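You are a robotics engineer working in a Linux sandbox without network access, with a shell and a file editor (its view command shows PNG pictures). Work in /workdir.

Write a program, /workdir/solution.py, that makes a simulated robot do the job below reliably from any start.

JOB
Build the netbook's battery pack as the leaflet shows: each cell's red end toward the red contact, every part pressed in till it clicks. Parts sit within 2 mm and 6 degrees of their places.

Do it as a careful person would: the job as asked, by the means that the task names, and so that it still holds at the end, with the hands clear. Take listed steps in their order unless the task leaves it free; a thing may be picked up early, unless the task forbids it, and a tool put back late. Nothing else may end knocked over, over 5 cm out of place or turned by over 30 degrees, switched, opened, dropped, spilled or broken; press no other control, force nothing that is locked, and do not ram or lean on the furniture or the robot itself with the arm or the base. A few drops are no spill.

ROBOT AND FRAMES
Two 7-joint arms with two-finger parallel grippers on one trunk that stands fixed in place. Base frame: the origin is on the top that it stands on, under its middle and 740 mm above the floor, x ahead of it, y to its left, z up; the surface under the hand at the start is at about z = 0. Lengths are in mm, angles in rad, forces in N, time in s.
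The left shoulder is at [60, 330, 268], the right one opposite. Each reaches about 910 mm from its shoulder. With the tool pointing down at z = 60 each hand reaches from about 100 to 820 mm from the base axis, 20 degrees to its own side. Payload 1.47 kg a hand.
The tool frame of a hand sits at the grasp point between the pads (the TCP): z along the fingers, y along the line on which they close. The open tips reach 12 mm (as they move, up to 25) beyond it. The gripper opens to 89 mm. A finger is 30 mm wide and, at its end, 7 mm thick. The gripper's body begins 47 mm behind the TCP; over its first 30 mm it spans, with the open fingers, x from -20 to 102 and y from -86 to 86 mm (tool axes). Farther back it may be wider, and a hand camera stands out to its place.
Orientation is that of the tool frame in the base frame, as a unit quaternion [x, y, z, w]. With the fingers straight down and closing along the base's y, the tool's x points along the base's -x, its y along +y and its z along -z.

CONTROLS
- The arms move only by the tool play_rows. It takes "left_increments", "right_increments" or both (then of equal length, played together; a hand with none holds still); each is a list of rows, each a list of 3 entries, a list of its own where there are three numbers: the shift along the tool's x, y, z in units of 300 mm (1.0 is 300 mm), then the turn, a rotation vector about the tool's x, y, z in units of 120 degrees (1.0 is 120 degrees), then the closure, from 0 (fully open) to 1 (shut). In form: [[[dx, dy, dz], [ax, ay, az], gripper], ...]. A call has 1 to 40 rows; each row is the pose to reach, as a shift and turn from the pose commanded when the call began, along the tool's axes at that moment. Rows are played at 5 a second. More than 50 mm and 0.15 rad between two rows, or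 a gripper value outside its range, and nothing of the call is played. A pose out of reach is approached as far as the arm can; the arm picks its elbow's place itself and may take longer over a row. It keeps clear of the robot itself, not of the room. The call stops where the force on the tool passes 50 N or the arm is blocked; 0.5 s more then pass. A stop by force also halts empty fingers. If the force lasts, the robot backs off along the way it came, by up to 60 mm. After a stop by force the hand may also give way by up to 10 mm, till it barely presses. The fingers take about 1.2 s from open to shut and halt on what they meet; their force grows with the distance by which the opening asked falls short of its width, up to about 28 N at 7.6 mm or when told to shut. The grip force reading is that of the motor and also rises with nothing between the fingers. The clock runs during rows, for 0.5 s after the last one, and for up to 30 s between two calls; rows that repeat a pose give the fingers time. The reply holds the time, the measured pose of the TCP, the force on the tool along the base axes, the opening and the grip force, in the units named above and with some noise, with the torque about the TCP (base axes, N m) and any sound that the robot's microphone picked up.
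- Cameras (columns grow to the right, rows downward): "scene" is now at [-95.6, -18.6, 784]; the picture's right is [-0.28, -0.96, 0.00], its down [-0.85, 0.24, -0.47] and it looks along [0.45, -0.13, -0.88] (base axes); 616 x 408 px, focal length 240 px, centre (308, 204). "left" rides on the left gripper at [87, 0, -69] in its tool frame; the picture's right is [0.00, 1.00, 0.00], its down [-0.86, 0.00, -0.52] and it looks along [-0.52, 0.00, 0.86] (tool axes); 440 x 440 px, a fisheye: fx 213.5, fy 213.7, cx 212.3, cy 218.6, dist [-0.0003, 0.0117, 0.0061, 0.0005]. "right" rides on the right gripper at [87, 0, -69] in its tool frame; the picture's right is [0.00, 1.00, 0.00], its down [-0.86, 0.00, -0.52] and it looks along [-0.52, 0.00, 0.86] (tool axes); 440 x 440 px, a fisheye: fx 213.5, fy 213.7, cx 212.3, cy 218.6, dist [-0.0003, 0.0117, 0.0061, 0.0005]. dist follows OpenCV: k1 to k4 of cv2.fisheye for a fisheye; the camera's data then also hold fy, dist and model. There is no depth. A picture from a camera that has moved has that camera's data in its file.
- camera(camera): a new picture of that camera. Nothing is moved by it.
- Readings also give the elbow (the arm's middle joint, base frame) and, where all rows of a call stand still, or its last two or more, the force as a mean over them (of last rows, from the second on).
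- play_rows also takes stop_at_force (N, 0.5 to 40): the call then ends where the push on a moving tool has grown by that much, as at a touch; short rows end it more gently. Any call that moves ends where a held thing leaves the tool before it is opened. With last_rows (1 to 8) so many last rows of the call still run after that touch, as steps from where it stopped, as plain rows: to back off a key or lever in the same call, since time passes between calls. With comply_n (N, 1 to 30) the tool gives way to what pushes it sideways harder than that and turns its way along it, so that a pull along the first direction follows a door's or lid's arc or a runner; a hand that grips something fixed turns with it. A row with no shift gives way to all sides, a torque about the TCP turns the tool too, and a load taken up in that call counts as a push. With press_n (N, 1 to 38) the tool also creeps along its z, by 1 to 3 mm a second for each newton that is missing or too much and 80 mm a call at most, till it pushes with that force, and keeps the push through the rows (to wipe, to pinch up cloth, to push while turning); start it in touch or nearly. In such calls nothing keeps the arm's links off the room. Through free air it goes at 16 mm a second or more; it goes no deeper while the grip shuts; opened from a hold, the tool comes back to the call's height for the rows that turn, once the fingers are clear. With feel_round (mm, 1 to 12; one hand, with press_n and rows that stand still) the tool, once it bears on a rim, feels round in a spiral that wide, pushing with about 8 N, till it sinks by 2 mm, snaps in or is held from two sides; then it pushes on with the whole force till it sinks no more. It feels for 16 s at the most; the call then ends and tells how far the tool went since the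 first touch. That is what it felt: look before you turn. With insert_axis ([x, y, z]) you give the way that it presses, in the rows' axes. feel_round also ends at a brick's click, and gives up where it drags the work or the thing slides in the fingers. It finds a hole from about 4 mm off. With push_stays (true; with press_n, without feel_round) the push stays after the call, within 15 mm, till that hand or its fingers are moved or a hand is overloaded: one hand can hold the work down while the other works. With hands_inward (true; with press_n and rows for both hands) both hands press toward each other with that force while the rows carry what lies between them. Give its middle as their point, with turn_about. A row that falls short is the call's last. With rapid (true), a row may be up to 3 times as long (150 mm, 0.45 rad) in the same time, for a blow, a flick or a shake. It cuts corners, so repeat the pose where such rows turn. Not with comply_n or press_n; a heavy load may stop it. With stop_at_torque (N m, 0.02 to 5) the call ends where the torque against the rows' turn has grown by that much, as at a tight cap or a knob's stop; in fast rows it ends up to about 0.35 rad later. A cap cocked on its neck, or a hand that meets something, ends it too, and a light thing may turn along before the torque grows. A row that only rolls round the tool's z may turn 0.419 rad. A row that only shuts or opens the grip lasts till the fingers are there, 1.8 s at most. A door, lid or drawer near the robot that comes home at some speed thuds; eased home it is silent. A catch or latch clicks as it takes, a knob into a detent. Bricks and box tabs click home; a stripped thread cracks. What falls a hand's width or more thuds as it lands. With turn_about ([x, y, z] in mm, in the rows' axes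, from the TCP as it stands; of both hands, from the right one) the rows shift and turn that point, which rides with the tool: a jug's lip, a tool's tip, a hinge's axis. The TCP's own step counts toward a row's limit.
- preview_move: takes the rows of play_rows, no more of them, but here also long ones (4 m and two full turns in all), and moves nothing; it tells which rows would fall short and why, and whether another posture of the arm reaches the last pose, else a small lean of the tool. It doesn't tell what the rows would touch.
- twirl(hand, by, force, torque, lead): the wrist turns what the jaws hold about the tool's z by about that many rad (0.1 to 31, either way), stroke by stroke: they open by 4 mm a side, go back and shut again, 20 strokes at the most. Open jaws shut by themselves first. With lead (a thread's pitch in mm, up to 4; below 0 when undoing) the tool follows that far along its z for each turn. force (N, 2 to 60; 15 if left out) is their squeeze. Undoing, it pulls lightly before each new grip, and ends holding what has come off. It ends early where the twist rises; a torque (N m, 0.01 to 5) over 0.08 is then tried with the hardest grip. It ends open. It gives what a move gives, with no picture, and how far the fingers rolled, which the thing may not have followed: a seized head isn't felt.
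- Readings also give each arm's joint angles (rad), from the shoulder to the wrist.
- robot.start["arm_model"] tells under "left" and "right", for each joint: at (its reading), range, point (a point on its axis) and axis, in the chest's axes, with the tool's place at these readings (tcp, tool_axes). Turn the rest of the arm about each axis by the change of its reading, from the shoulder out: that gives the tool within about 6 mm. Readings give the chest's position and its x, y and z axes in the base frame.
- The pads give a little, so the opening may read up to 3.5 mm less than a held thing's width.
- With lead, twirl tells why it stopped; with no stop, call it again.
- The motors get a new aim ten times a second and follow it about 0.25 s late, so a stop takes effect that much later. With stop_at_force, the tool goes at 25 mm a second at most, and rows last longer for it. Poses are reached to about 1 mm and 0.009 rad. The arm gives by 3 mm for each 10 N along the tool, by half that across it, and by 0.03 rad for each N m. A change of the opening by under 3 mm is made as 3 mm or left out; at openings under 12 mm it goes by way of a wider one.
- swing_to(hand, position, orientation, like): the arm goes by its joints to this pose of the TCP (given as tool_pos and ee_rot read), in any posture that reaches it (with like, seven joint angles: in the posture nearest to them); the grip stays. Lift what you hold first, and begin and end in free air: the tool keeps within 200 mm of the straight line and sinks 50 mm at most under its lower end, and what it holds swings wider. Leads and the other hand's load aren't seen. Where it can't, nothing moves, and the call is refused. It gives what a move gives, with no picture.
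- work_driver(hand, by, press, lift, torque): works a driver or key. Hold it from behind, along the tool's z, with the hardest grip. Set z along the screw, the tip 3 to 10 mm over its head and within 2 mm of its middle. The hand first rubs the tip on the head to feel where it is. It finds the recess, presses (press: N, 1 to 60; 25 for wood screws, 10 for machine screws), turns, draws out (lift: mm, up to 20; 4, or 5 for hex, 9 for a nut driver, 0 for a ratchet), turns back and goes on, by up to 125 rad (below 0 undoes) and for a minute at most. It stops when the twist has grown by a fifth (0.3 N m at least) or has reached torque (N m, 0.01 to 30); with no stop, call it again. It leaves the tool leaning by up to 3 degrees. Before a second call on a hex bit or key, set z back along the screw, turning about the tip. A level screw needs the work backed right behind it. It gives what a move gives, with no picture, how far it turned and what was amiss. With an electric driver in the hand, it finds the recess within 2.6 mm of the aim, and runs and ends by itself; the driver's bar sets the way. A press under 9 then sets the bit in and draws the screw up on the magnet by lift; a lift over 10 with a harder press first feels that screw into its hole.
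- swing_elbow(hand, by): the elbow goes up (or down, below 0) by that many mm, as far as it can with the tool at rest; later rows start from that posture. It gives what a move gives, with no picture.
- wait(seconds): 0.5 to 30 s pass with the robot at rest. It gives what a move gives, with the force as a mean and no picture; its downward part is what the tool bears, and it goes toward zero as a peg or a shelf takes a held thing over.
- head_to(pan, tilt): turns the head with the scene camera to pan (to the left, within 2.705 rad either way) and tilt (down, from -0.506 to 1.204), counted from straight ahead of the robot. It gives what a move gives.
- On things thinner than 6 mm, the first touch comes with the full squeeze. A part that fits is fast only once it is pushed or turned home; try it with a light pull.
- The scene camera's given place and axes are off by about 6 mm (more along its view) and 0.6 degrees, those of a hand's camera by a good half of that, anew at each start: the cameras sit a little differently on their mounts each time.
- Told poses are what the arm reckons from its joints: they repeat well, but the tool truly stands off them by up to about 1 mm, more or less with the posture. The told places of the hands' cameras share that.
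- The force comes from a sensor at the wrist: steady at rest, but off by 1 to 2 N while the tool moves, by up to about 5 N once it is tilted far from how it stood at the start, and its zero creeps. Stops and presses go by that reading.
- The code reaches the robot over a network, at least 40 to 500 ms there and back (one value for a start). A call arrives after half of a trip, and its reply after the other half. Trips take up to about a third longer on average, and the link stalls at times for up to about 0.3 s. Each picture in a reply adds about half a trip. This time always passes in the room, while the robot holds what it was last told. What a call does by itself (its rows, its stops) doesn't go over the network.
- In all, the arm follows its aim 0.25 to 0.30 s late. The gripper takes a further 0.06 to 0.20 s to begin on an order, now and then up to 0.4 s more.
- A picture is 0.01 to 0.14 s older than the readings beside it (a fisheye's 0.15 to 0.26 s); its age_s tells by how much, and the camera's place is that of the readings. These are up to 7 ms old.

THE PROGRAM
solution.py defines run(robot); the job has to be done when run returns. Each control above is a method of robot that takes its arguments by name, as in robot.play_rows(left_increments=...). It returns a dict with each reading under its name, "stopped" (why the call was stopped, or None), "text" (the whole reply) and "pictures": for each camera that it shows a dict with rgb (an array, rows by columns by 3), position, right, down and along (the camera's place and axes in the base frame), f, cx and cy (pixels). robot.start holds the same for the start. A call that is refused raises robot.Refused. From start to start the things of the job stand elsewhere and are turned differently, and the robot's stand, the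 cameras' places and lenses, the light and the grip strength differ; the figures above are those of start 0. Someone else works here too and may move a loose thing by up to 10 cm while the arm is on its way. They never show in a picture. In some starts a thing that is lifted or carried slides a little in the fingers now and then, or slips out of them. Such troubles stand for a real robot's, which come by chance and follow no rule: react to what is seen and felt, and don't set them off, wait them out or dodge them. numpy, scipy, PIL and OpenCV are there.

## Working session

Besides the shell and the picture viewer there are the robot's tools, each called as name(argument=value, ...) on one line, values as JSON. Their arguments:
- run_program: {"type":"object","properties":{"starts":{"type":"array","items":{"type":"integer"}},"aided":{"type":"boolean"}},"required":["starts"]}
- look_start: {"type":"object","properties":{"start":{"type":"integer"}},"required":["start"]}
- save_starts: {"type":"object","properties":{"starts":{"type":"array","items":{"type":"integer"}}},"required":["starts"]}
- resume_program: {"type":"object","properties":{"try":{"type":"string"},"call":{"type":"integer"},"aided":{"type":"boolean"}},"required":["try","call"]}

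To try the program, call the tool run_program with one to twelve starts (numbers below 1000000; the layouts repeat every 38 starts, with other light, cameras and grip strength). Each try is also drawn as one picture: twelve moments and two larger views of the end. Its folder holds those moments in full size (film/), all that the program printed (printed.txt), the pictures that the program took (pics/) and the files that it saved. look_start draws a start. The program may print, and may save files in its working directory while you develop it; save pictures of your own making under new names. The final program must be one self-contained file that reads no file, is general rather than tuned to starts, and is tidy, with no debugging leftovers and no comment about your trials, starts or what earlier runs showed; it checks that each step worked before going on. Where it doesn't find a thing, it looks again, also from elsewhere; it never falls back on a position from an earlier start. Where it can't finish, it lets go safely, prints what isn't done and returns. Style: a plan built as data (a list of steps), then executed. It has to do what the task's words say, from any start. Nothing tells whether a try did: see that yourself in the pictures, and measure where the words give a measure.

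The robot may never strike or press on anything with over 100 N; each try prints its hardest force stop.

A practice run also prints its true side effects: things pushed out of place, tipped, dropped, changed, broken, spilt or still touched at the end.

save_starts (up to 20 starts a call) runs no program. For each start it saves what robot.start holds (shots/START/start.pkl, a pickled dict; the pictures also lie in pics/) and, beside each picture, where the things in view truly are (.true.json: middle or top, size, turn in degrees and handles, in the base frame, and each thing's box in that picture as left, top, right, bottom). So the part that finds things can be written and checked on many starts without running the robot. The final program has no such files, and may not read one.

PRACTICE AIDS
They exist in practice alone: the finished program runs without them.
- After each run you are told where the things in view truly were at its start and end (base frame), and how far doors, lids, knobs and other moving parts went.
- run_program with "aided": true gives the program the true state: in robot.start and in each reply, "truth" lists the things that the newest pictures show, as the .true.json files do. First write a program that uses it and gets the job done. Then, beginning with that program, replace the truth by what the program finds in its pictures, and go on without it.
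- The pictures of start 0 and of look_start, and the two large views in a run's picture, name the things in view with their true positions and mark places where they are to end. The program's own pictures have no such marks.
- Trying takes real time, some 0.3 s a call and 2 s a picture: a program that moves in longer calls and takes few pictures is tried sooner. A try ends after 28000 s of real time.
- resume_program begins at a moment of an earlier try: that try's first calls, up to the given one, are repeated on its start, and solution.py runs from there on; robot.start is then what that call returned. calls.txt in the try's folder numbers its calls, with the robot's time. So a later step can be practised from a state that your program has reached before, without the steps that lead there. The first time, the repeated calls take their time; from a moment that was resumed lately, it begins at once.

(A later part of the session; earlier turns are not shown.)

```bash
cd /workdir && cat build.sh && wc -l src/* && cat src/10_geometry* src/20_things*
```

```text
#!/bin/bash
cd /workdir && python3 - <<'P'
import glob
open('pack.py','w').write('\n\n'.join(open(f).read().rstrip('\n')+'\n' for f in sorted(glob.glob('src/*.py'))))
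P
  121 src/10_geometry.py
  136 src/20_things.py
  306 src/30_vision.py
  148 src/40_arm.py
   93 src/45_grips.py
  179 src/50_rig.py
  321 src/60_skills.py
   81 src/70_plan.py
 1385 total
"""Builds the netbook's battery pack.

Poses are 4x4 matrices in the robot's base frame, in mm. A box is the matrix that maps the cube
[-1, 1]^3 onto it, so that it can be carried along by a pose like any other frame.
"""
import itertools
from contextlib import suppress
from dataclasses import dataclass
from functools import cache

import cv2
import numpy as np
from numpy import radians
from numpy.linalg import inv, norm
from scipy.spatial import ConvexHull
from scipy.spatial.transform import Rotation

X, Y, Z = np.eye(3)


class Setback(Exception):
    """Something did not go as planned; the step may be tried again."""


class Refusal(Setback):
    """The robot has refused a call."""


# ---------------------------------------------------------------------------------- geometry

def pose(shift=(0, 0, 0), turn=(0, 0, 0)):
    """Poses from shifts and rotation vectors."""
    shift, turn = np.broadcast_arrays(np.asarray(shift, float), np.asarray(turn, float))
    out = np.tile(np.eye(4), shift.shape[:-1] + (1, 1))
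    out[..., :3, :3] = Rotation.from_rotvec(turn.reshape(-1, 3).copy()).as_matrix().reshape(shift.shape + (3,))
    out[..., :3, 3] = shift
    return out


def spin(axis, degrees):
    return pose(turn=np.multiply.outer(radians(degrees), axis))


def frame(x, z, at=(0, 0, 0)):
    """Poses whose z axis lies along z, and whose x axis lies as near to x as it can."""
    x, z, at = np.broadcast_arrays(x, unit(z), at)
    y = unit(np.cross(z, x))
    out = pose(at)
    out[..., :3, :3] = np.stack([np.cross(y, z), y, z], -1)
    return out


def unit(v):
    return v / np.maximum(norm(v, axis=-1, keepdims=True), 1e-9)


def place(T):
    return T[..., :3, 3]


def carry(T, points):
    return points @ T[:3, :3].T + T[:3, 3]


def turn_of(T):
    return Rotation.from_matrix(T[:3, :3]).as_rotvec()


def offset(a, b):
    """The shift and the turn, along the base's axes, that take pose a to pose b."""
    return np.r_[place(b) - place(a), turn_of(b @ inv(a))]


def moved(T, by):
    """Pose T after such a shift and turn."""
    return pose(place(T) + by[:3], by[3:]) @ pose(-place(T)) @ T


def box(x0, x1, y0, y1, z0, z1):
    out = np.diag([abs(x1 - x0) / 2, abs(y1 - y0) / 2, abs(z1 - z0) / 2, 1])
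    out[:3, 3] = (x0 + x1) / 2, (y0 + y1) / 2, (z0 + z1) / 2
    return out


def block(size, at=(0, 0, 0)):
    return pose(at) @ np.diag([*np.divide(size, 2), 1])


def corners(b):
    return carry(b, np.array(list(itertools.product((-1., 1.), repeat=3))))


def clearance(a, b, enough=20.):
    """The least gap between the boxes a (..., n) and b (..., m), counted up to `enough`."""
    size_a, size_b = norm(a[..., :3, :3], axis=-2), norm(b[..., :3, :3], axis=-2)
    axes_a, axes_b = a[..., :3, :3] / size_a[..., None, :], b[..., :3, :3] / size_b[..., None, :]
    apart = place(a)[..., :, None, :] - place(b)[..., None, :, :]
    local = np.einsum('...nmi,...mij->...nmj', apart, axes_b)
    gap = norm(np.maximum(abs(local) - size_b[..., None, :, :], 0), axis=-1) - norm(size_a, axis=-1)[..., None]
    near = np.nonzero(gap < enough)
    ea, eb = (np.broadcast_to(e, gap.shape + (3, 3))[near].swapaxes(1, 2)
              for e in (a[..., :, None, :3, :3], b[..., None, :, :3, :3]))
    ways = unit(np.concatenate([ea, eb, np.cross(ea[:, :, None], eb[:, None]).reshape(-1, 9, 3)], 1))
    spans = abs(ways @ np.concatenate([ea, eb], 1).swapaxes(1, 2)).sum(-1)
    splits = abs(ways @ apart[near][..., None])[..., 0] - spans
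    gap[near] = np.where(spans > 1e-3, splits, -np.inf).max(-1)
    return np.minimum(gap.min((-1, -2)), enough)


def crosses(starts, ends, boxes):
    """Which of the line segments pass through one of the boxes."""
    into = inv(boxes)
    a, b = (np.einsum('mij,...j->...mi', into[:, :3, :3], p) + into[:, :3, 3] for p in (starts, ends))
    way = np.where(abs(b - a) < 1e-9, 1e-9, b - a)
    low, high = (-1 - a) / way, (1 - a) / way
    enter, leave = np.minimum(low, high).max(-1), np.maximum(low, high).min(-1)
    return ((enter < leave) & (leave > 0) & (enter < 1)).any(-1)


def ramp(value, low, high):
    return np.clip((value - low) / (high - low), 0, 1)
# ------------------------------------------------------------------------------------ things

def dots(xs, ys, zs):
    return np.array(list(itertools.product(xs, ys, zs)), float)


def rod(length, radius):
    return np.array([carry(spin(X, a), np.array([s * length / 2, radius, 0])) for a in range(0, 360, 15) for s in (1, -1)])


@dataclass(eq=False)
class Mark:
    """What tells a part from itself turned by `flip`: points that have a colour, unless `screen` hides them."""
    flip: np.ndarray
    colour: str
    points: np.ndarray
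    screen: tuple = ()


@dataclass(eq=False)
class Kind:
    """A kind of part. Its x axis runs along it, y goes through its faces, and z is up once it is seated."""
    name: str
    size: tuple
    depth: float            # how far below its top the finger tips hold it for seating
    turns: np.ndarray       # the turns that leave it as it is
    shape: dict             # its colours, each with the corners of the convex pieces that have it
    blind: tuple = ()       # boxes that hide those pieces from the sides where they have another colour
    mark: Mark = None

    @property
    def box(self):
        return block(self.size)

    @property
    def thin(self):
        return self.size[1] < 10

    def guess(self, at, slack):
        return Guess(at, slack, self.shape, self.blind)


def contact(colour, depth):
    strips = [corners(box(-17.5, 17.5, s * 2.1, s * 2.15, -4.5, 4.5)) for s in (1, -1)]
    return Kind(f'{colour} contact', (41, 5, 19), depth, spin(Z, [0, 180]),
                {colour: [corners(block((41, 4.2, 19)))], 'grey': strips}, [block((40, 3.8, 18))])


BLACK, RED, LINK = contact('black', 5.5), contact('red', 5.5), contact('yellow', 7)
CIRCUIT = Kind('protection board', (110, 7, 19), 8, spin(Z, [0]),
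               {'circuit': [corners(box(-55, 55, 3.4, 3.5, -9.5, 9.5))],
                'lacquer': [corners(box(-55, 55, 0.5, 3.1, -9.5, 9.5))],
                'white': [corners(box(36, 52, -3.5, 0, 9.7, 9.8))]},
               [box(-70, 70, 3.2, 3.3, -25, 10.5), box(33, 55, -6, 3, 9.6, 9.65)],
               Mark(spin(Y, 180), 'white', dots((39, 44, 49), (-2.5, -1.5), (8,)), [box(-55, 55, 0.5, 3.5, -9, 9)]))
CONNECTOR = Kind('blade connector', (34, 7, 19), 7, spin(Z, [0, 180]), {'blue': [corners(block((34, 7, 19)))]}, (),
                 Mark(spin(Y, 180), 'blue', dots(range(-12, 13), (-3.5, 3.5), (-4, -7)), [block((34, 6, 19))]))
CELL = Kind('cell', (65, 18, 18), 12, spin(X, np.arange(0, 360, 15)), {'cell': [rod(65, 9)]},
            [box(s * 32.6, s * 32.7, -15, 15, -15, 15) for s in (1, -1)],
            Mark(spin(Z, 180), 'red', dots((24, 26, 28), (0,), (0,))))
LID = Kind('lid', (232, 58, 14), 10, spin(Z, [0]), {'grey': [corners(box(-116, 116, -29, 29, 6.9, 7))]}, (),
           Mark(spin(Z, 180), 'grey', dots(range(68, 95, 2), (-8, -3, 2, 7), (7,))))


@dataclass(eq=False)
class Thing:
    kind: Kind
    pose: np.ndarray
    seated: bool = False

    @property
    def box(self):
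        return self.pose @ self.kind.box


# The fixtures and the furniture, in the frame of the work board: on the table, under the board's middle.
BOARD_TOP = 12.
BOARD = box(-150, 150, -380, 380, 0, BOARD_TOP)
NEST_MIDDLE = pose((-10, 0, 0))
NEST = NEST_MIDDLE @ np.array([box(s * 30, s * 37.7, -45.1, 45.1, 12, 20) for s in (1, -1)]
                              + [box(-22.1, 22.1, s * 117, s * 124.7, 12, 20) for s in (1, -1)])
HOLDERS = np.array([block((47.4, 12.8, 9), (75, y, 16.5)) for y in (170, 220, 270, 320)]
                   + [block((14.4, 117.4, 8.6), (-15, 245, 16.3)), block((14.4, 41.4, 8.6), (-85, 245, 16.3))])
CRADLES = np.array([block((20.6, 51.4, 8), (x, y, 16)) for x in (85, 10, -65) for y in (-195, -299.5)])
ROOM = np.array([box(-900, 900, -1500, 1500, -100, 0), BOARD,
                 box(380, 500, -1500, 1500, 0, 1500), box(-900, 900, 628, 700, 0, 1500),  # the walls
                 box(-900, 900, -900, -630, 0, 280)])                                  # the next bench
LEAF = spin(Y, 20) @ box(0, 0.1, -210, 210, 0, 282)     # the leaflet's face, from the middle of its foot
LEAFLET = np.array([pose((93, 0, 0)) @ spin(Z, turn) @ pose((-93, 0, 0)) @ spin(Y, 20) @ box(-3, 3, -215, 215, 0, 285)
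                    for turn in (0, 180)])
POLE = np.array([box(-100, 80, -35, 35, 0, 125), box(-130, 0, -30, 30, 0, 900)])
STRAYS = box(-900, 900, -900, 900, 0, 32)     # where a thing may lie that someone has moved
TRAY = np.array([box(-29.2, 29.2, -116, 116, 12, 23)]       # the shell from outside, in its own frame
                + [box(-25, 25, s * 110.5, s * 113.7, 12, 33.2) for s in (1, -1)])
SHELL = np.array([box(x0, x1, -116, 116, 12, top) for x0, x1, top in  # its floor and walls
                  ((-29.2, 29.2, 14), (-29.2, -14.2, 23), (4.6, 6.9, 23), (25.8, 29.2, 23))] + [*TRAY[1:]])


def tops(boxes):
    """The top faces of upright boxes, as thin convex pieces."""
    return [corners(b @ box(-1, 1, -1, 1, 0.98, 1)) for b in boxes]


class Bench:
    """What is known of the scene."""

    def __init__(self):
        self.board = self.shell = self.leaflet = None
        self.things = []

    def furniture(self):
        """The table, the work board, and what stands round them."""
        return np.array([*self.board @ ROOM, *self.leaflet @ LEAFLET, *POLE])

    def clutter(self, but=()):
        """Everything that stands on the table or the work board."""
        loose = [t.box for t in self.things if t not in but]
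        return np.array([*self.board @ np.concatenate([HOLDERS, CRADLES, NEST]), *self.shell @ SHELL, *loose])

    def boxes(self, but=()):
        return np.concatenate([self.furniture(), self.clutter(but)])

    def loose(self, kind):
        return [thing for thing in self.things if thing.kind is kind and not thing.seated]

    def ground(self, points):
        """The height of the shell, the work board or the table under the points."""
        return np.max([(b[2, 3] + b[2, 2]) * (abs(carry(inv(b), points)[..., :2]) < 1).all(-1)
                       for b in (self.board @ BOARD, self.shell @ TRAY[0])], 0)

    def region(self, middle, reach):
        """The part of the table round a point in which things can lie: (x0, x1, y0, y1)."""
        x, y = middle[:2]
        return max(x - reach, 20), min(x + reach, self.board[0, 3] + 350), y - reach, y + reach
```

```bash
cd /workdir && cat src/30_vision*
```

```text
# ------------------------------------------------------------------------------------ seeing

MAT = np.array([60., 95., 72.])
COLOURS = {     # how like each colour a pixel is, from its warmth, its greenness and its lightness
    'green': lambda warm, green, light: ramp(green, 0.03, 0.1) * ramp(warm, 0.15, 0.05),
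    'grey': lambda warm, green, light: ramp(np.hypot(green, warm / 2), 0.11, 0.05) * ramp(light, 50, 130),
    'white': lambda warm, green, light: ramp(np.hypot(green, warm / 3), 0.12, 0.07) * ramp(light, 60, 200),
    'black': lambda warm, green, light: ramp(green, 0.11, 0.05) * ramp(light, 110, 45),
    'red': lambda warm, green, light: ramp(warm, 0.12, 0.3) * ramp(green, -0.04, -0.12),
    'yellow': lambda warm, green, light: ramp(warm, 0.14, 0.3) * ramp(green, 0, 0.05),
    'blue': lambda warm, green, light: ramp(warm, -0.14, -0.3) * ramp(green, -0.14, -0.09),
    'cell': lambda warm, green, light: ramp(green, 0, -0.11),
    'lacquer': lambda warm, green, light: ramp(green, 0.15, 0.2) * ramp(warm, 0.08, 0.03),
    'circuit': lambda warm, green, light: cv2.morphologyEx(
        ramp(green - 0.7 * warm, 0.155, 0.125) * ramp(green, 0.04, 0.075) * ramp(warm, 0.1, 0.05),
        cv2.MORPH_OPEN, np.ones((3, 3))),
}


@dataclass(eq=False)
class Guess:
    """A pose known only roughly, to within `slack` (mm along, then degrees about its own axes).

    If it is the pose of something that can be seen, `shape` and `blind` are those of its kind."""
    pose: np.ndarray
    slack: tuple
    shape: dict = None
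    blind: tuple = ()

    def __post_init__(self):
        self.prior = self.pose


class Shot:
    """A picture, and the place from which it was taken."""

    def __init__(self, picture, told, mount, cover):
        self.picture, self.told, self.mount, self.cover = picture, told, mount, cover
        self.wobble = Guess(np.eye(4), (0.4, 0.4, 0.4, 0.1, 0.1, 0.1))
        rgb = picture['rgb'].astype(np.float32)
        red, green, blue = rgb.transpose(2, 0, 1)
        mat = rgb[(green > 1.25 * red) & (green > 1.1 * blue) & (green > 30)]
        self.rgb = rgb * np.float32(MAT / np.median(mat, 0) if len(mat) > 1000 else 1)
        red, green, blue = cv2.GaussianBlur(self.rgb, (0, 0), 0.6).transpose(2, 0, 1)
        total = red + green + blue + 6
        self.tones = (red - blue) / total, (green - (red + blue) / 2) / total, total / 3
        self.maps = {}

    @property
    def camera(self):
        return self.told @ self.mount.pose @ self.wobble.pose

    def likeness(self, colour):
        if colour not in self.maps:
            self.maps[colour] = COLOURS[colour](*self.tones).astype(np.float32)
        return self.maps[colour]

    def project(self, points):
        lens, local = self.picture, carry(inv(self.camera), points)
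        if 'dist' in lens:
            angle = np.arctan2(norm(local[..., :2], axis=-1), local[..., 2])[..., None]
            flat = unit(local[..., :2]) * angle * np.polyval([*lens['dist'][::-1], 1], angle ** 2)
        else:
            flat = local[..., :2] / np.maximum(local[..., 2:], 1)
        return flat * (lens['f'], lens.get('fy', lens['f'])) + (lens['cx'], lens['cy'])

    def sees(self, points, cover=()):
        pixels, size = self.project(points), np.array(self.rgb.shape[1::-1])
        seen = ((pixels > 5) & (pixels < size - 6)).all(-1)
        if 'dist' in self.picture:
            seen &= norm(pixels - size / 2, axis=-1) < 0.5 * size[0]
        seen[seen] = ~crosses(points[seen], place(self.camera), np.array([*self.cover, *cover]))
        return seen

    @staticmethod
    def sample(image, pixels):
        return cv2.remap(image, pixels.astype(np.float32), None, cv2.INTER_LINEAR, borderMode=cv2.BORDER_REPLICATE)

    def outline(self, body, colour, cover):
        """Points on the visible outline of a body's pieces of one colour, and for each the direction that leads out of it."""
        eye, points, normals, cones = place(self.camera), [np.zeros((0, 3))], [np.zeros((0, 3))], []
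        blind = [body.pose @ b for b in body.blind]
        for piece in body.shape[colour]:
            vertices = np.vstack([carry(body.pose, piece), eye])
            if blind and crosses(vertices[:-1], eye, np.array(blind)).all():
                continue
            hull = ConvexHull(vertices)
            facing = (hull.simplices == len(piece)).any(1)
            cones.append(hull.equations[facing])
            for (a, b, _), plane in zip(vertices[np.sort(hull.simplices[facing])], cones[-1]):
                count = int(min(norm(b - a) / 2, 40)) + 1
                points.append(a + np.outer((np.arange(count) + 0.5) / count, b - a))
                normals.append(np.tile(plane[:3], (count, 1)))
        points, normals = np.vstack(points), np.vstack(normals)
        beside = points + 1.5 * normals
        free = self.sees(beside, cover) & self.sees(points, [*cover, *blind])
        for cone in cones:
            free &= (beside @ cone[:, :3].T + cone[:, 3]).max(1) > 0
        return points[free], normals[free]

    def edges(self, colour, points, normals, reach):
        """How far (mm) outward of each point the colour ends, how clear that edge is, and a pixel's size there."""
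        pixels = self.project(points)
        way = self.project(points + normals) - pixels
        grain = 1 / norm(way, axis=1)
        span = int(2 * (reach / np.median(grain) + 1))
        steps = np.arange(-span - 6, span + 7) / 2
        line = pixels[:, None] + unit(way)[:, None] * steps[:, None]
        like, rgb = self.sample(self.likeness(colour), line), self.sample(self.rgb, line)
        fall = cv2.filter2D(like, -1, np.array([[1, 1, 1, 1, 1, 0, 0, 0, -1, -1, -1, -1, -1]]) / 5)[:, 6:-6]
        change = cv2.filter2D(rgb, -1, np.array([[1, 2, 2, 0, -2, -2, -1]]) / 5)[:, 6:-6]
        if colour not in ('grey', 'black'):     # a change of shade alone counts for little
            hue = unit(np.einsum('nt,ntc->nc', like, rgb))[:, None]
            change = change - 0.85 * hue * (change * hue).sum(-1, keepdims=True)
        change = norm(change, axis=-1)
        steps, rows = steps[6:-6], np.arange(len(points))
        score = np.maximum(fall, 0) * np.sqrt(change) * np.exp(-(2 * steps / span) ** 2)
        near = abs(steps - steps[score.argmax(1), None]) <= 1.5
        peak = np.maximum(change * near - 0.7 * (change * near).max(1, keepdims=True), 0) + 1e-6 * near
        return peak @ steps / peak.sum(1) * grain, np.maximum(fall[rows, score.argmax(1)], 0), grain


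def adjust(bodies, shots, cover, reaches=(5, 3, 1.5, 1, 1), lenses=()):
    """Moves the bodies and the `lenses` till the outlines lie on the edges in the pictures."""
    guesses = [*bodies, *lenses]
    slots = {guess: slice(6 * i, 6 * i + 6) for i, guess in enumerate(guesses)}
    stiffness = np.concatenate([np.r_[g.slack[:3], radians(g.slack[3:])] for g in guesses]) ** -2.
    for reach in reaches:
        matrix = np.diag(stiffness)
        pull = stiffness * np.concatenate([offset(np.eye(4), inv(g.pose) @ g.prior) for g in guesses])
        for body, colour, shot in ((b, c, s) for b in bodies for c in b.shape for s in shots):
            points, normals = shot.outline(body, colour, cover)
            if len(points) < 3:
                continue
            miss, clear, grain = shot.edges(colour, points, normals, reach)
            rates = np.zeros((len(points), len(pull)))
            for guess, at in ((body, body.pose), (shot.mount, shot.camera), (shot.wobble, shot.camera)):
                if guess in slots:
                    way = normals @ at[:3, :3] * (1 if guess is body else -1)
                    rates[:, slots[guess]] = np.hstack([way, np.cross(carry(inv(at), points), way)])
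            weights = clear ** 2 / grain ** 2 / (1 + (miss / (0.4 * reach * np.maximum(1, grain))) ** 2)
            matrix += rates.T * weights @ rates
            pull += rates.T * weights @ miss
        step = np.linalg.solve(matrix, pull)
        for guess, slot in slots.items():
            guess.pose = guess.pose @ pose(*step[slot].reshape(2, 3))


def support(body, shots, cover):
    """How well the pictures bear out a body's outline, from 0 to 1."""
    total, weight = 0., 5.
    for colour, shot in itertools.product(body.shape, shots):
        points, normals = shot.outline(body, colour, cover)
        if len(points) >= 3:
            miss, clear, grain = shot.edges(colour, points, normals, 1.5)
            total += (clear / (1 + (miss / grain) ** 2) / grain).sum()
            weight += (1 / grain).sum()
    return total / weight


def rectangles(view, size, band, turns):
    """For each pixel of a view, how well a rectangle fits there, and at which of the turns it fits best."""
    half = int(norm(size) / 2 + band) + 1
    along, across = np.mgrid[-half:half + 1, -half:half + 1]
    scores = []
    for turn in radians(turns):
        depth = np.minimum(size[0] / 2 - abs(along * np.cos(turn) + across * np.sin(turn)),
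                           size[1] / 2 - abs(across * np.cos(turn) - along * np.sin(turn)))
        inside, outside = (depth > 0) & (depth < band), (depth < 0) & (depth > -band)
        scores.append(cv2.filter2D(view, -1, np.float32(inside / inside.sum() - outside / outside.sum())))
    return np.max(scores, 0), turns[np.argmax(scores, 0)]


def told_place(picture):
    return frame(picture['right'], picture['along'], picture['position'])


def find_board(picture):
    """The work board's pose, roughly, or None."""
    shot = Shot(picture, told_place(picture), Guess(np.eye(4), ()), [])
    points = dots(np.arange(-50, 800, 5), np.arange(-800, 800, 5), [BOARD_TOP]).reshape(170, 320, 3)
    view = shot.sample(shot.likeness('green'), shot.project(points))
    scores, turns = rectangles(view, 2 * BOARD.diagonal()[:2] / 5, 5, np.arange(-20, 21, 2))
    best = np.unravel_index(scores.argmax(), scores.shape)
    return pose(points[best] * (1, 1, 0)) @ spin(Z, turns[best]) if scores[best] > 0.2 else None


def sightings(kind, shot, bench, region, cover):
    """Yields (score, place, turn) for what may be a part of this kind, within a region (x0, x1, y0, y1)."""
    length, width, height = sorted(kind.size, reverse=True)
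    grain = 1.5 if width < 30 else 3
    xs, ys = (np.arange(low - length / 2, high + length / 2, grain) for low, high in np.reshape(region, (2, 2)))
    points = np.stack(np.meshgrid(xs, ys, 0., indexing='ij'), -1)[:, :, 0]
    points[..., 2] = bench.ground(points) + (height / 2 if kind is CELL else height)
    coarse = points[::3, ::3]
    steep = unit(place(shot.camera) - coarse)[..., 2] > 0.55
    steep[steep] = shot.sees(coarse[steep], cover)
    if not steep.any():
        return []
    seen = steep.repeat(3, 0).repeat(3, 1)[:len(xs), :len(ys)]
    window = np.ix_(seen.any(1), seen.any(0))
    points, seen = points[window], seen[window]
    view = shot.sample(shot.likeness(next(iter(kind.shape))), shot.project(points)) * np.float32(seen)
    scores, turns = rectangles(view, np.array([length, width]) / grain, 7 / grain if kind is CIRCUIT else 4.5 / grain,
                               np.arange(0, 180, min(12, 600 / length)))
    peaks = (scores == cv2.dilate(scores, np.ones((9, 9)))) & (scores > 0.2)
    return zip(scores[peaks], points[peaks], turns[peaks])


def rests(kind, spot, turn, eye, bench):
    """The ways in which a part may rest that was seen at this spot: lying, leaning or standing."""
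    lying = spin(Z, turn) @ (spin(X, 90) if kind.thin else np.eye(4))
    ground, height = bench.ground(spot), min(kind.size)
    ways = [(lying, ground + height / 2, (5, 0.3, 5, 0.7, 10, 0.7) if kind.thin else (5, 5, 0.3, 0.7, 0.7, 10))]
    ways += [(lying @ spin(X, roll), (ground + BOARD_TOP + height) / 2, (5, 5, 5, 20 if kind.thin else 0.1, 20, 20))
             for roll in ((0, 35, -35) if kind.thin else (0,))]
    if kind.thin:
        ways.append((spin(Z, turn), ground + kind.size[2] / 2, (5, 5, 0.3, 0.7, 0.7, 10)))
    return [(pose(eye + (spot - eye) * (z - eye[2]) / (spot[2] - eye[2])) @ way, slack) for way, z, slack in ways]


def berths(kind, bench):
    """The poses that a part has in the holders that are made for it."""
    if kind is CELL:
        return [(bench.board @ pose((*c[:2, 3], 26)) @ spin(Z, 90), (5, 0.5, 0.3, 0.1, 1, 1)) for c in CRADLES]
    return [(bench.board @ pose((*h[:2, 3], 24.5)) @ spin(Z, turn + 90 * (h[1, 1] > h[0, 0])), (1, 1, 0.3, 3, 1, 2))
            for h in HOLDERS if abs(2 * h.diagonal()[:2].max() - kind.size[0] - 7) < 2 for turn in (0, 180)]


def orient(kind, at, shots, cover):
    """The pose of a part, turned round if its mark says so, and how sure that is (0 to 1)."""
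    if not kind.mark:
        return at, 1.
    ways, shares = (at, at @ kind.mark.flip), []
    for way in ways:
        points, hidden = carry(way, kind.mark.points), [*cover, *(way @ b for b in kind.mark.screen)]
        likes = [shot.sample(shot.likeness(kind.mark.colour), shot.project(points)[None])[0][shot.sees(points, hidden)]
                 for shot in shots]
        shares.append(np.mean([like.mean() for like in likes if len(like) > 1] or np.nan))
    lead = np.subtract(*np.nan_to_num(shares, nan=0.4))
    return ways[int(lead < 0)], abs(lead)


def sag(at, shot):
    """How far (mm) a contact's metal strip lies below the middle of its face; it is 0.25 mm nearer to the foot."""
    face, steps, middles = 2.1 * np.sign(carry(inv(at), place(shot.camera))[1]), np.arange(-2, 2.01, 0.1), []
    for half, xs, tint in ((9.3, np.arange(-18, 18.1, 0.5), (1, -0.7, 0)),      # the mat has none of this tint
                           (4.35, np.r_[-16.5:-14:0.5, -6:6:0.5, 14.5:17:0.5], (0, 0, 1))):
        lines = [carry(at, dots(xs, [face], side * (half + steps))).reshape(len(xs), -1, 3) for side in (1, -1)]
        fall = -np.gradient([shot.sample(shot.rgb, shot.project(line)).mean(0) @ tint for line in lines], axis=1)
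        fall *= np.sign(fall.sum())
        peak = np.maximum(fall - 0.3 * fall.max(1, keepdims=True), 0) + 1e-9
        middles.append(np.subtract(*(peak @ steps / peak.sum(1))) / 2)
    return middles[0] - middles[1]


def find(kind, shots, bench, region, known, count=1, starts=()):
    """The parts of a kind that the pictures show in a region, apart from the `known` things: (support, thing)."""
    cover = bench.clutter([t for t in bench.things if t not in known])
    tall = np.array([*bench.furniture()[2:], bench.shell @ block((60, 234, 80 if kind is LID else 1)),
                     *(t.box for t in known)])
    seen = sorted(((*s, shot) for shot in shots for s in sightings(kind, shot, bench, region, tall)), key=lambda s: -s[0])
    starts = [*((start, (5, 5, 5, 0.1 if kind is CELL else 10, 10, 10)) for start in starts),
              *(b for b in berths(kind, bench) if (np.reshape(region, (2, 2)) - b[0][:2, 3:]).prod(1).max() < 0)]
    tried = []
    for _, spot, turn, shot in seen:
        if len(tried) < 2 * count + 2 and all(norm(spot - other) > 8 for other in tried):
            tried.append(spot)
            starts += rests(kind, spot, turn, place(shot.camera), bench)
    found = []
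    for start, slack in starts:
        guess = kind.guess(start, slack)
        views = [s for s in shots if unit(place(s.camera - start))[2] > 0.55 and s.sees(place(start)[None])[0]]
        views = sorted(views, key=lambda s: norm(place(s.camera - start)))[:4]
        near = cover[norm(place(cover - start), axis=1) < 250]
        adjust([guess], views, near, (6, 4, 3, 2, 1))
        thing, score = Thing(kind, orient(kind, guess.pose, views, near)[0]), support(guess, views, near)
        if min(slack[:3]) > 1:      # nothing has kept it on the ground: it should rest on something
            gaps = sorted(abs(clearance(thing.box[None], under, 5)) for under in (*(bench.board @ ROOM[:2])[:, None], cover))
            score *= 0.95 - 0.04 * (gaps[0] + gaps[1])
        found.append((score, thing))
    best = []
    for score, thing in sorted(found, key=lambda f: -f[0]):
        if all(clearance(thing.box[None], other.box[None]) > -3 for other in [*known, *(b[1] for b in best)]):
            best.append((score, thing))
    return [b for b in best[:count] if b[0] > 0.2]


def calibrate(shots, board):
    """Finds the cameras' places on the hands from their pictures of the fixtures; gives the board's pose."""
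    mounts = list({shot.mount: 0 for shot in shots})
    guess = Guess(board, (20, 20, 0.01, 0.01, 0.01, 2), {'green': tops([BOARD])})
    adjust([guess], shots, (), (35, 25, 15, 10, 6, 4), mounts)
    guess.shape['grey'] = tops([*NEST_MIDDLE @ TRAY, *NEST, *HOLDERS])
    adjust([guess], shots, (), (6, 4, 3, 2), mounts)
    adjust([guess], shots, (), (1.5, 1, 1), mounts + [shot.wobble for shot in shots])
    return guess.pose, support(guess, shots, ())


def find_leaflet(shots, board):
    """The pose of the leaflet, which stands somewhere behind the work board."""
    guesses = [Guess(board @ pose((175, y, 0)), (10, 30, 0.01, 0.01, 0.01, 2), {'white': [corners(LEAF)]})
               for y in range(-90, 91, 30)]
    for guess in guesses:
        adjust([guess], shots, (), (20, 12, 8, 4, 2))
    return max(guesses, key=lambda guess: support(guess, shots, ())).pose
```

```bash
cd /workdir && cat src/40_arm* src/45_grips*
```

```text
# -------------------------------------------------------------------------------------- arms

OPEN = 89.
PAD = 30.
LINKS = np.array([box(-60, 60, -65, 100, -190, 50), box(-48, 48, -50, 115, -48, 200),  # from the shoulder,
                  box(-45, 97, -72, 45, 190, 338), box(-65, 97, -102, 42, 248, 470),    # the arm stretched up
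                  box(-65, 15, -88, 42, 460, 678), box(-140, 15, -50, 50, 585, 735)])


def tip(width):
    """How far the finger tips reach beyond the TCP at this opening."""
    return np.sqrt(55 ** 2 - (width / 2 - 9) ** 2) - 29.6


def gripper(width):
    """The gripper as boxes in the tool frame; the first four are the fingers."""
    y, z = width / 2, tip(width)
    side = [(7, 0, 6), (12.5, 6, 48), (32, 38, 62), (54, 54, 92)]
    fingers = [box(-PAD / 2, PAD / 2, s * y, s * (y + out), z - a, z - b) for out, a, b in side for s in (1, -1)]
    return np.array(fingers + [box(-38, 38, -52, 52, -150, -45), box(-58, -33, -20, 20, -123, -85),
                               box(30, 110, -22, 22, -105, -60)])


PALM = gripper(OPEN)[8:]


class Arm:
    """One arm: its kinematics, its readings and its elementary moves."""

    def __init__(self, side, start, call):
        self.side, self.call, model = side, call, start['arm_model'][side]
        chest = frame(start['chest axes'][0], start['chest axes'][2], start['chest position'])
        self.limits, self.reference = np.array(model['range']), np.array(model['at'])
        self.pivots, self.axes = carry(chest, np.array(model['point'])), unit(model['axis'] @ chest[:3, :3].T)
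        self.twists = np.zeros((7, 4, 4))
        self.twists[:, :3, :3] = np.cross(np.eye(3), self.axes[:, None])
        self.twists[:, :3, 3] = np.cross(self.pivots, self.axes)
        self.tool = chest @ frame(model['tool_axes'][0], model['tool_axes'][2], model['tcp'])
        self.shoulder = self.pivots[1]
        self.sign = np.sign(self.shoulder[1])
        self.sense = np.sign(self.axes[0, 2])     # the left arm is the mirror image of the right one
        self.links = inv(self.chain(np.zeros(7))[:6]) @ pose(self.shoulder) @ np.diag([1, self.sense, 1, 1]) @ LINKS
        self.parking = frame(X, -Z, self.shoulder + (270, 0, 160))
        self.load = self.held = None    # the thing in the fingers, and its pose in the tool's frame
        self.read(start)
        self.mount = Guess(inv(self.pose) @ told_place(start['pictures'][side]), (2.5, 2.5, 6, 0.35, 0.35, 0.35))
        self.asked, self.trail = self.width, []     # the opening last asked for, the postures swung from

    def read(self, reply):
        self.pose = pose(reply[self.side + '_tool_pos'], Rotation.from_quat(reply[self.side + '_ee_rot']).as_rotvec())
        self.joints, self.force, self.torque, self.width = (
            np.array(reply[f'{self.side}_{name}']) for name in ('joint angles', 'ft_force', 'wrist_torque', 'width'))

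    def chain(self, joints):
        """How each link has moved from where it is in the arm's model."""
        angle = (joints - self.reference)[..., None, None]
        out = np.eye(4) + np.sin(angle) * self.twists + (1 - np.cos(angle)) * (self.twists @ self.twists)
        for i in range(1, 7):
            out[..., i, :, :] = out[..., i - 1, :, :] @ out[..., i, :, :]
        return out

    def tcp(self, joints):
        return self.chain(joints)[..., 6, :, :] @ self.tool

    def body(self, joints, hand):
        """The boxes of the links, followed by the boxes `hand`, which are given in the tool frame."""
        chain = self.chain(joints)
        return np.concatenate([chain[..., :6, :, :] @ self.links, chain[..., 6:, :, :] @ self.tool @ hand], -3)

    def solve(self, targets, seeds):
        """Joint angles that reach the targets, with the third joint as in the seeds; NaN where there are none."""
        joints = np.array(np.broadcast_to(seeds, np.broadcast_shapes(targets.shape[:-2] + (7,), seeds.shape)))
        free = [0, 1, 3, 4, 5]
        for _ in range(14):
            chain = self.chain(joints)
            tcp, links = chain[..., 6, :, :] @ self.tool, chain[..., free, :, :]
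            axes, pivots = ((links[..., :3, :3] @ v[free, :, None])[..., 0] for v in (self.axes, self.pivots))
            levers = place(tcp)[..., None, :] - pivots - place(links)
            rates = np.concatenate([np.cross(axes, levers) / 300, np.cross(axes, tcp[..., None, :3, 2])], -1)
            miss = np.concatenate([place(targets - tcp) / 300, (targets - tcp)[..., :3, 2]], -1)
            step = np.linalg.solve(rates @ rates.swapaxes(-1, -2) + 1e-3 * np.eye(5), rates @ miss[..., None])[..., 0]
            joints[..., free] += step / np.maximum(1, abs(step).max(-1, keepdims=True) / 0.5)
        left = inv(self.tcp(joints)) @ targets
        joints[..., 6] += np.arctan2(left[..., 1, 0], left[..., 0, 0]) * np.sign(self.axes[6] @ self.tool[:3, 2])
        joints = (joints + np.pi) % (2 * np.pi) - np.pi
        within = (joints > self.limits[:, 0] + 0.15) & (joints < self.limits[:, 1] - 0.15)
        joints[(norm(miss, axis=-1) > 0.005) | ~within.all(-1)] = np.nan
        return joints

    def postures(self, targets, near):
        """For each target a few postures and how awkward each of them is, coming from the joints `near`."""
        wrist = place(targets) - 240 * targets[:, :3, 2] - self.shoulder
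        seeds = np.array([[-third, 0.2, third, 1.7, fifth, 1.3 if abs(fifth) < 2 else -0.8, 0]
                          for third in (0, 0.7, -0.7) for fifth in (0, 1.4, -1.4, 2.5, -2.5)])
        seeds = seeds + np.outer(self.sense * np.arctan2(wrist[:, 1], wrist[:, 0]), np.eye(7)[0])[:, None]
        joints = self.solve(targets[:, None], seeds)
        cost = (joints[..., 2] ** 2 + 0.15 * joints[..., 4] ** 2 + 3 * ramp(abs(joints[..., 5]), 0.5, 0) + (joints[..., 5] < 0)
                + 3 * ramp(abs(joints[..., 6]), 2.4, 3) + 3 * ramp(joints[..., 3], 2.65, 3)
                + 0.3 * abs(joints - near).max(-1))
        return joints, np.nan_to_num(cost, nan=np.inf)

    def hand(self):
        """The gripper and what it holds, as boxes in the tool frame."""
        own = gripper(self.width)
        return np.concatenate([own, [self.held @ self.load.kind.box]]) if self.load else own

    def boxes(self):
        return self.body(self.joints, self.hand())

    def swing(self, joints, target):
        self.trail.append(self.joints)
        reply = self.call('swing_to', hand=self.side, position=place(target).tolist(), like=joints.tolist(),
                          orientation=Rotation.from_matrix(target[:3, :3]).as_quat().tolist())
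        if reply['stopped']:
            raise Setback(f'the {self.side} arm was stopped: {reply["stopped"]}')

    def slide(self, target, step=25., **manner):
        """Moves in a straight line; `manner` holds further arguments for play_rows."""
        by = offset(self.pose, target)
        count = int(np.clip(np.ceil(max(norm(by[:3]) / step, norm(by[3:]) / 0.1)), 1, 40))
        steps = [inv(self.pose) @ moved(self.pose, by * (k + 1) / count) for k in range(count)]
        rows = [[(place(s) / 300).tolist(), (turn_of(s) / radians(120)).tolist(),
                 float(np.clip(1 - self.asked / OPEN, 0, 1))] for s in steps]
        self.call('play_rows', **{self.side + '_increments': rows}, **manner)

    def settle(self, target):
        """Moves to a pose nearby, and corrects what is left of the way; small moves overshoot, so by halves."""
        self.slide(target, stop_at_force=6)
        for _ in range(2):
            left = offset(self.pose, target)
            if norm(left[:2]) > 0.5 or norm(left[3:]) > 0.015:
                self.slide(moved(self.pose, left / 2), stop_at_force=6)

    def grip(self, width):
        self.asked = width
        self.slide(self.pose)

    def grasp(self):
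        return Grip(inv(self.held), abs(self.held[1, :3]) @ self.load.kind.size, 0)

    def release(self, gap):
        """Opens the fingers by `gap` on each side; gives the thing that they held."""
        thing, width, self.load = self.load, self.grasp().width, None
        self.grip(width + 2 * gap)
        return thing

    def withdraw(self, distance):
        self.slide(self.pose @ pose(-distance * Z), step=12)
# ------------------------------------------------------------------------------------- grips

@dataclass(eq=False)
class Grip:
    """A way to hold a part."""
    tool: np.ndarray    # the tool's pose in the part's frame
    width: float
    cost: float
    gap: float = 5.     # between each finger and the part, before they close

    def boxes(self):
        """The room that the gripper takes up while it closes, in the part's frame."""
        return self.tool @ np.concatenate([gripper(self.width)[:2], gripper(self.width + 2 * self.gap)])


def grips(kind, closing, approach, depths, shifts, pitches=(0,)):
    """Grips that close along one axis of a part and come in along another, rated by how much of it they cover."""
    size, across = np.array(kind.size), np.cross(closing, approach)
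    width, found = abs(closing) @ size, []
    pad = dots(np.arange(0.5 - PAD / 2, PAD / 2), [0], tip(width) - np.arange(0.25, 20, 0.5))
    for depth, shift, pitch, sign in itertools.product(depths, shifts, pitches, (1, -1)):
        tips = across * shift + approach * (depth - abs(approach) @ size / 2 - PAD / 2 * abs(np.sin(radians(pitch))))
        tool = frame(sign * across, approach, tips) @ spin(Y, sign * pitch) @ pose(-tip(width) * Z)
        area = (abs(carry(tool, pad)) < size / 2).all(1).sum() / 2
        if area > 25:
            found.append(Grip(tool, width, 80 / area + abs(pitch) / 40))
    return found


@cache
def seating_grips(kind):
    """The grips with which a part can be put into the shell: from above, by its faces."""
    reach = {CIRCUIT: 24, LID: 30, CELL: 16}.get(kind, 14)
    upright = grips(kind, Y, -Z, [kind.depth], np.arange(-reach, reach + 1, 2))
    return [Grip(turn @ g.tool, g.width, g.cost + (g.tool[0, 3] / reach) ** 2 * 2) for g in upright for turn in kind.turns]


def takeovers(kind, grip):
    """The seating grips that the other hand can take while this grip holds."""
    options = seating_grips(kind)
    room = clearance(np.array([g.boxes() for g in options]), grip.boxes(), 5)
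    if room.max() < 1.5:
        raise Setback(f'the {kind.name} leaves the other hand no room')
    return [Grip(g.tool, g.width, g.cost + (5 - r) / 3) for g, r in zip(options, room) if r >= 1.5]


@cache
def lifting_grips(kind):
    """The grips with which a thin part that lies can be lifted and handed over: by its ends or its edges."""
    length, thickness, _ = kind.size
    found = []
    for side in (Y, -Y):
        depths, pitches = thickness - np.array([0.3, 1.3, 2.5]), (0, 15, -15, 30, -30)
        found += grips(kind, Z, -side, depths, [s * d for s in (1, -1) for d in np.arange(18, length / 2 + 4, 3)], pitches)
        if length < OPEN - 15:
            found += grips(kind, X, -side, depths, np.arange(-15, 16, 3), pitches)
    useful = []
    for grip in found:
        with suppress(Setback):
            useful.append(Grip(grip.tool, grip.width, 1 + grip.cost + min(g.cost for g in takeovers(kind, grip))))
    return useful


@cache
def spare_grips(kind):
    """Grips that are only good for taking a part out of an awkward place and laying it down elsewhere."""
    found, size = [], np.array(kind.size)
    for closing, approach in itertools.product((X, Y, Z), (Y, -Y, Z, -Z) if kind.thin else (-Z,)):
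        width, height, breadth = closing @ size, abs(approach) @ size, abs(np.cross(closing, approach)) @ size
        if breadth and width < OPEN - 15:
            shifts = np.linspace(-1, 1, 7) * (min(breadth / 4, 25) if breadth > 20 else 12)
            found += grips(kind, closing, approach, {height - 0.3, 0.7 * height, min(6, height - 0.3)}, shifts, range(-45, 46, 15))
    return [Grip(turn @ g.tool, g.width, 7 + g.cost) for g in found for turn in (kind.turns if kind is CELL else [np.eye(4)])]


def ways_to_pick(thing, bench):
    """The grips for which there is room where the thing is now, with their costs there."""
    kind, around, ways = thing.kind, bench.boxes([thing]), []
    options = [g for g in seating_grips(kind) + spare_grips(kind) + (lifting_grips(kind) if kind.thin else [])
               if (thing.pose @ g.tool)[2, 2] < -0.7]
    around = around[[clearance(thing.box[None], b[None], 120) < 120 or i < 2 for i, b in enumerate(around)]]
    for gap in (5, 3, 1.5):
        options = [Grip(g.tool, g.width, g.cost, gap) for g in options]
        hands = thing.pose @ np.array([g.boxes() for g in options]).reshape(len(options), -1, 4, 4)
        under, beside = clearance(hands, around[:2], 4), clearance(hands, around[2:], 4)
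        flank = np.minimum(beside, clearance(hands @ np.diag([1, 1, 0.5, 1]), around[1:2], 4))
        costs = (5 - gap) / 3 + ramp(flank, 2, 0) + 2 * np.maximum(-beside, 0) + 2 * np.maximum(-under, 0)
        ways += [Grip(g.tool, g.width, g.cost + cost + 2 * (1 + (thing.pose @ g.tool)[2, 2]), gap)
                 for g, cost, fits in zip(options, costs, (beside > -1) & (under > -1)) if fits]
        options = [g for g, cost in zip(options, costs) if cost > (5 - gap) / 3 + 0.6]
        if not options:
            break
    return ways
```

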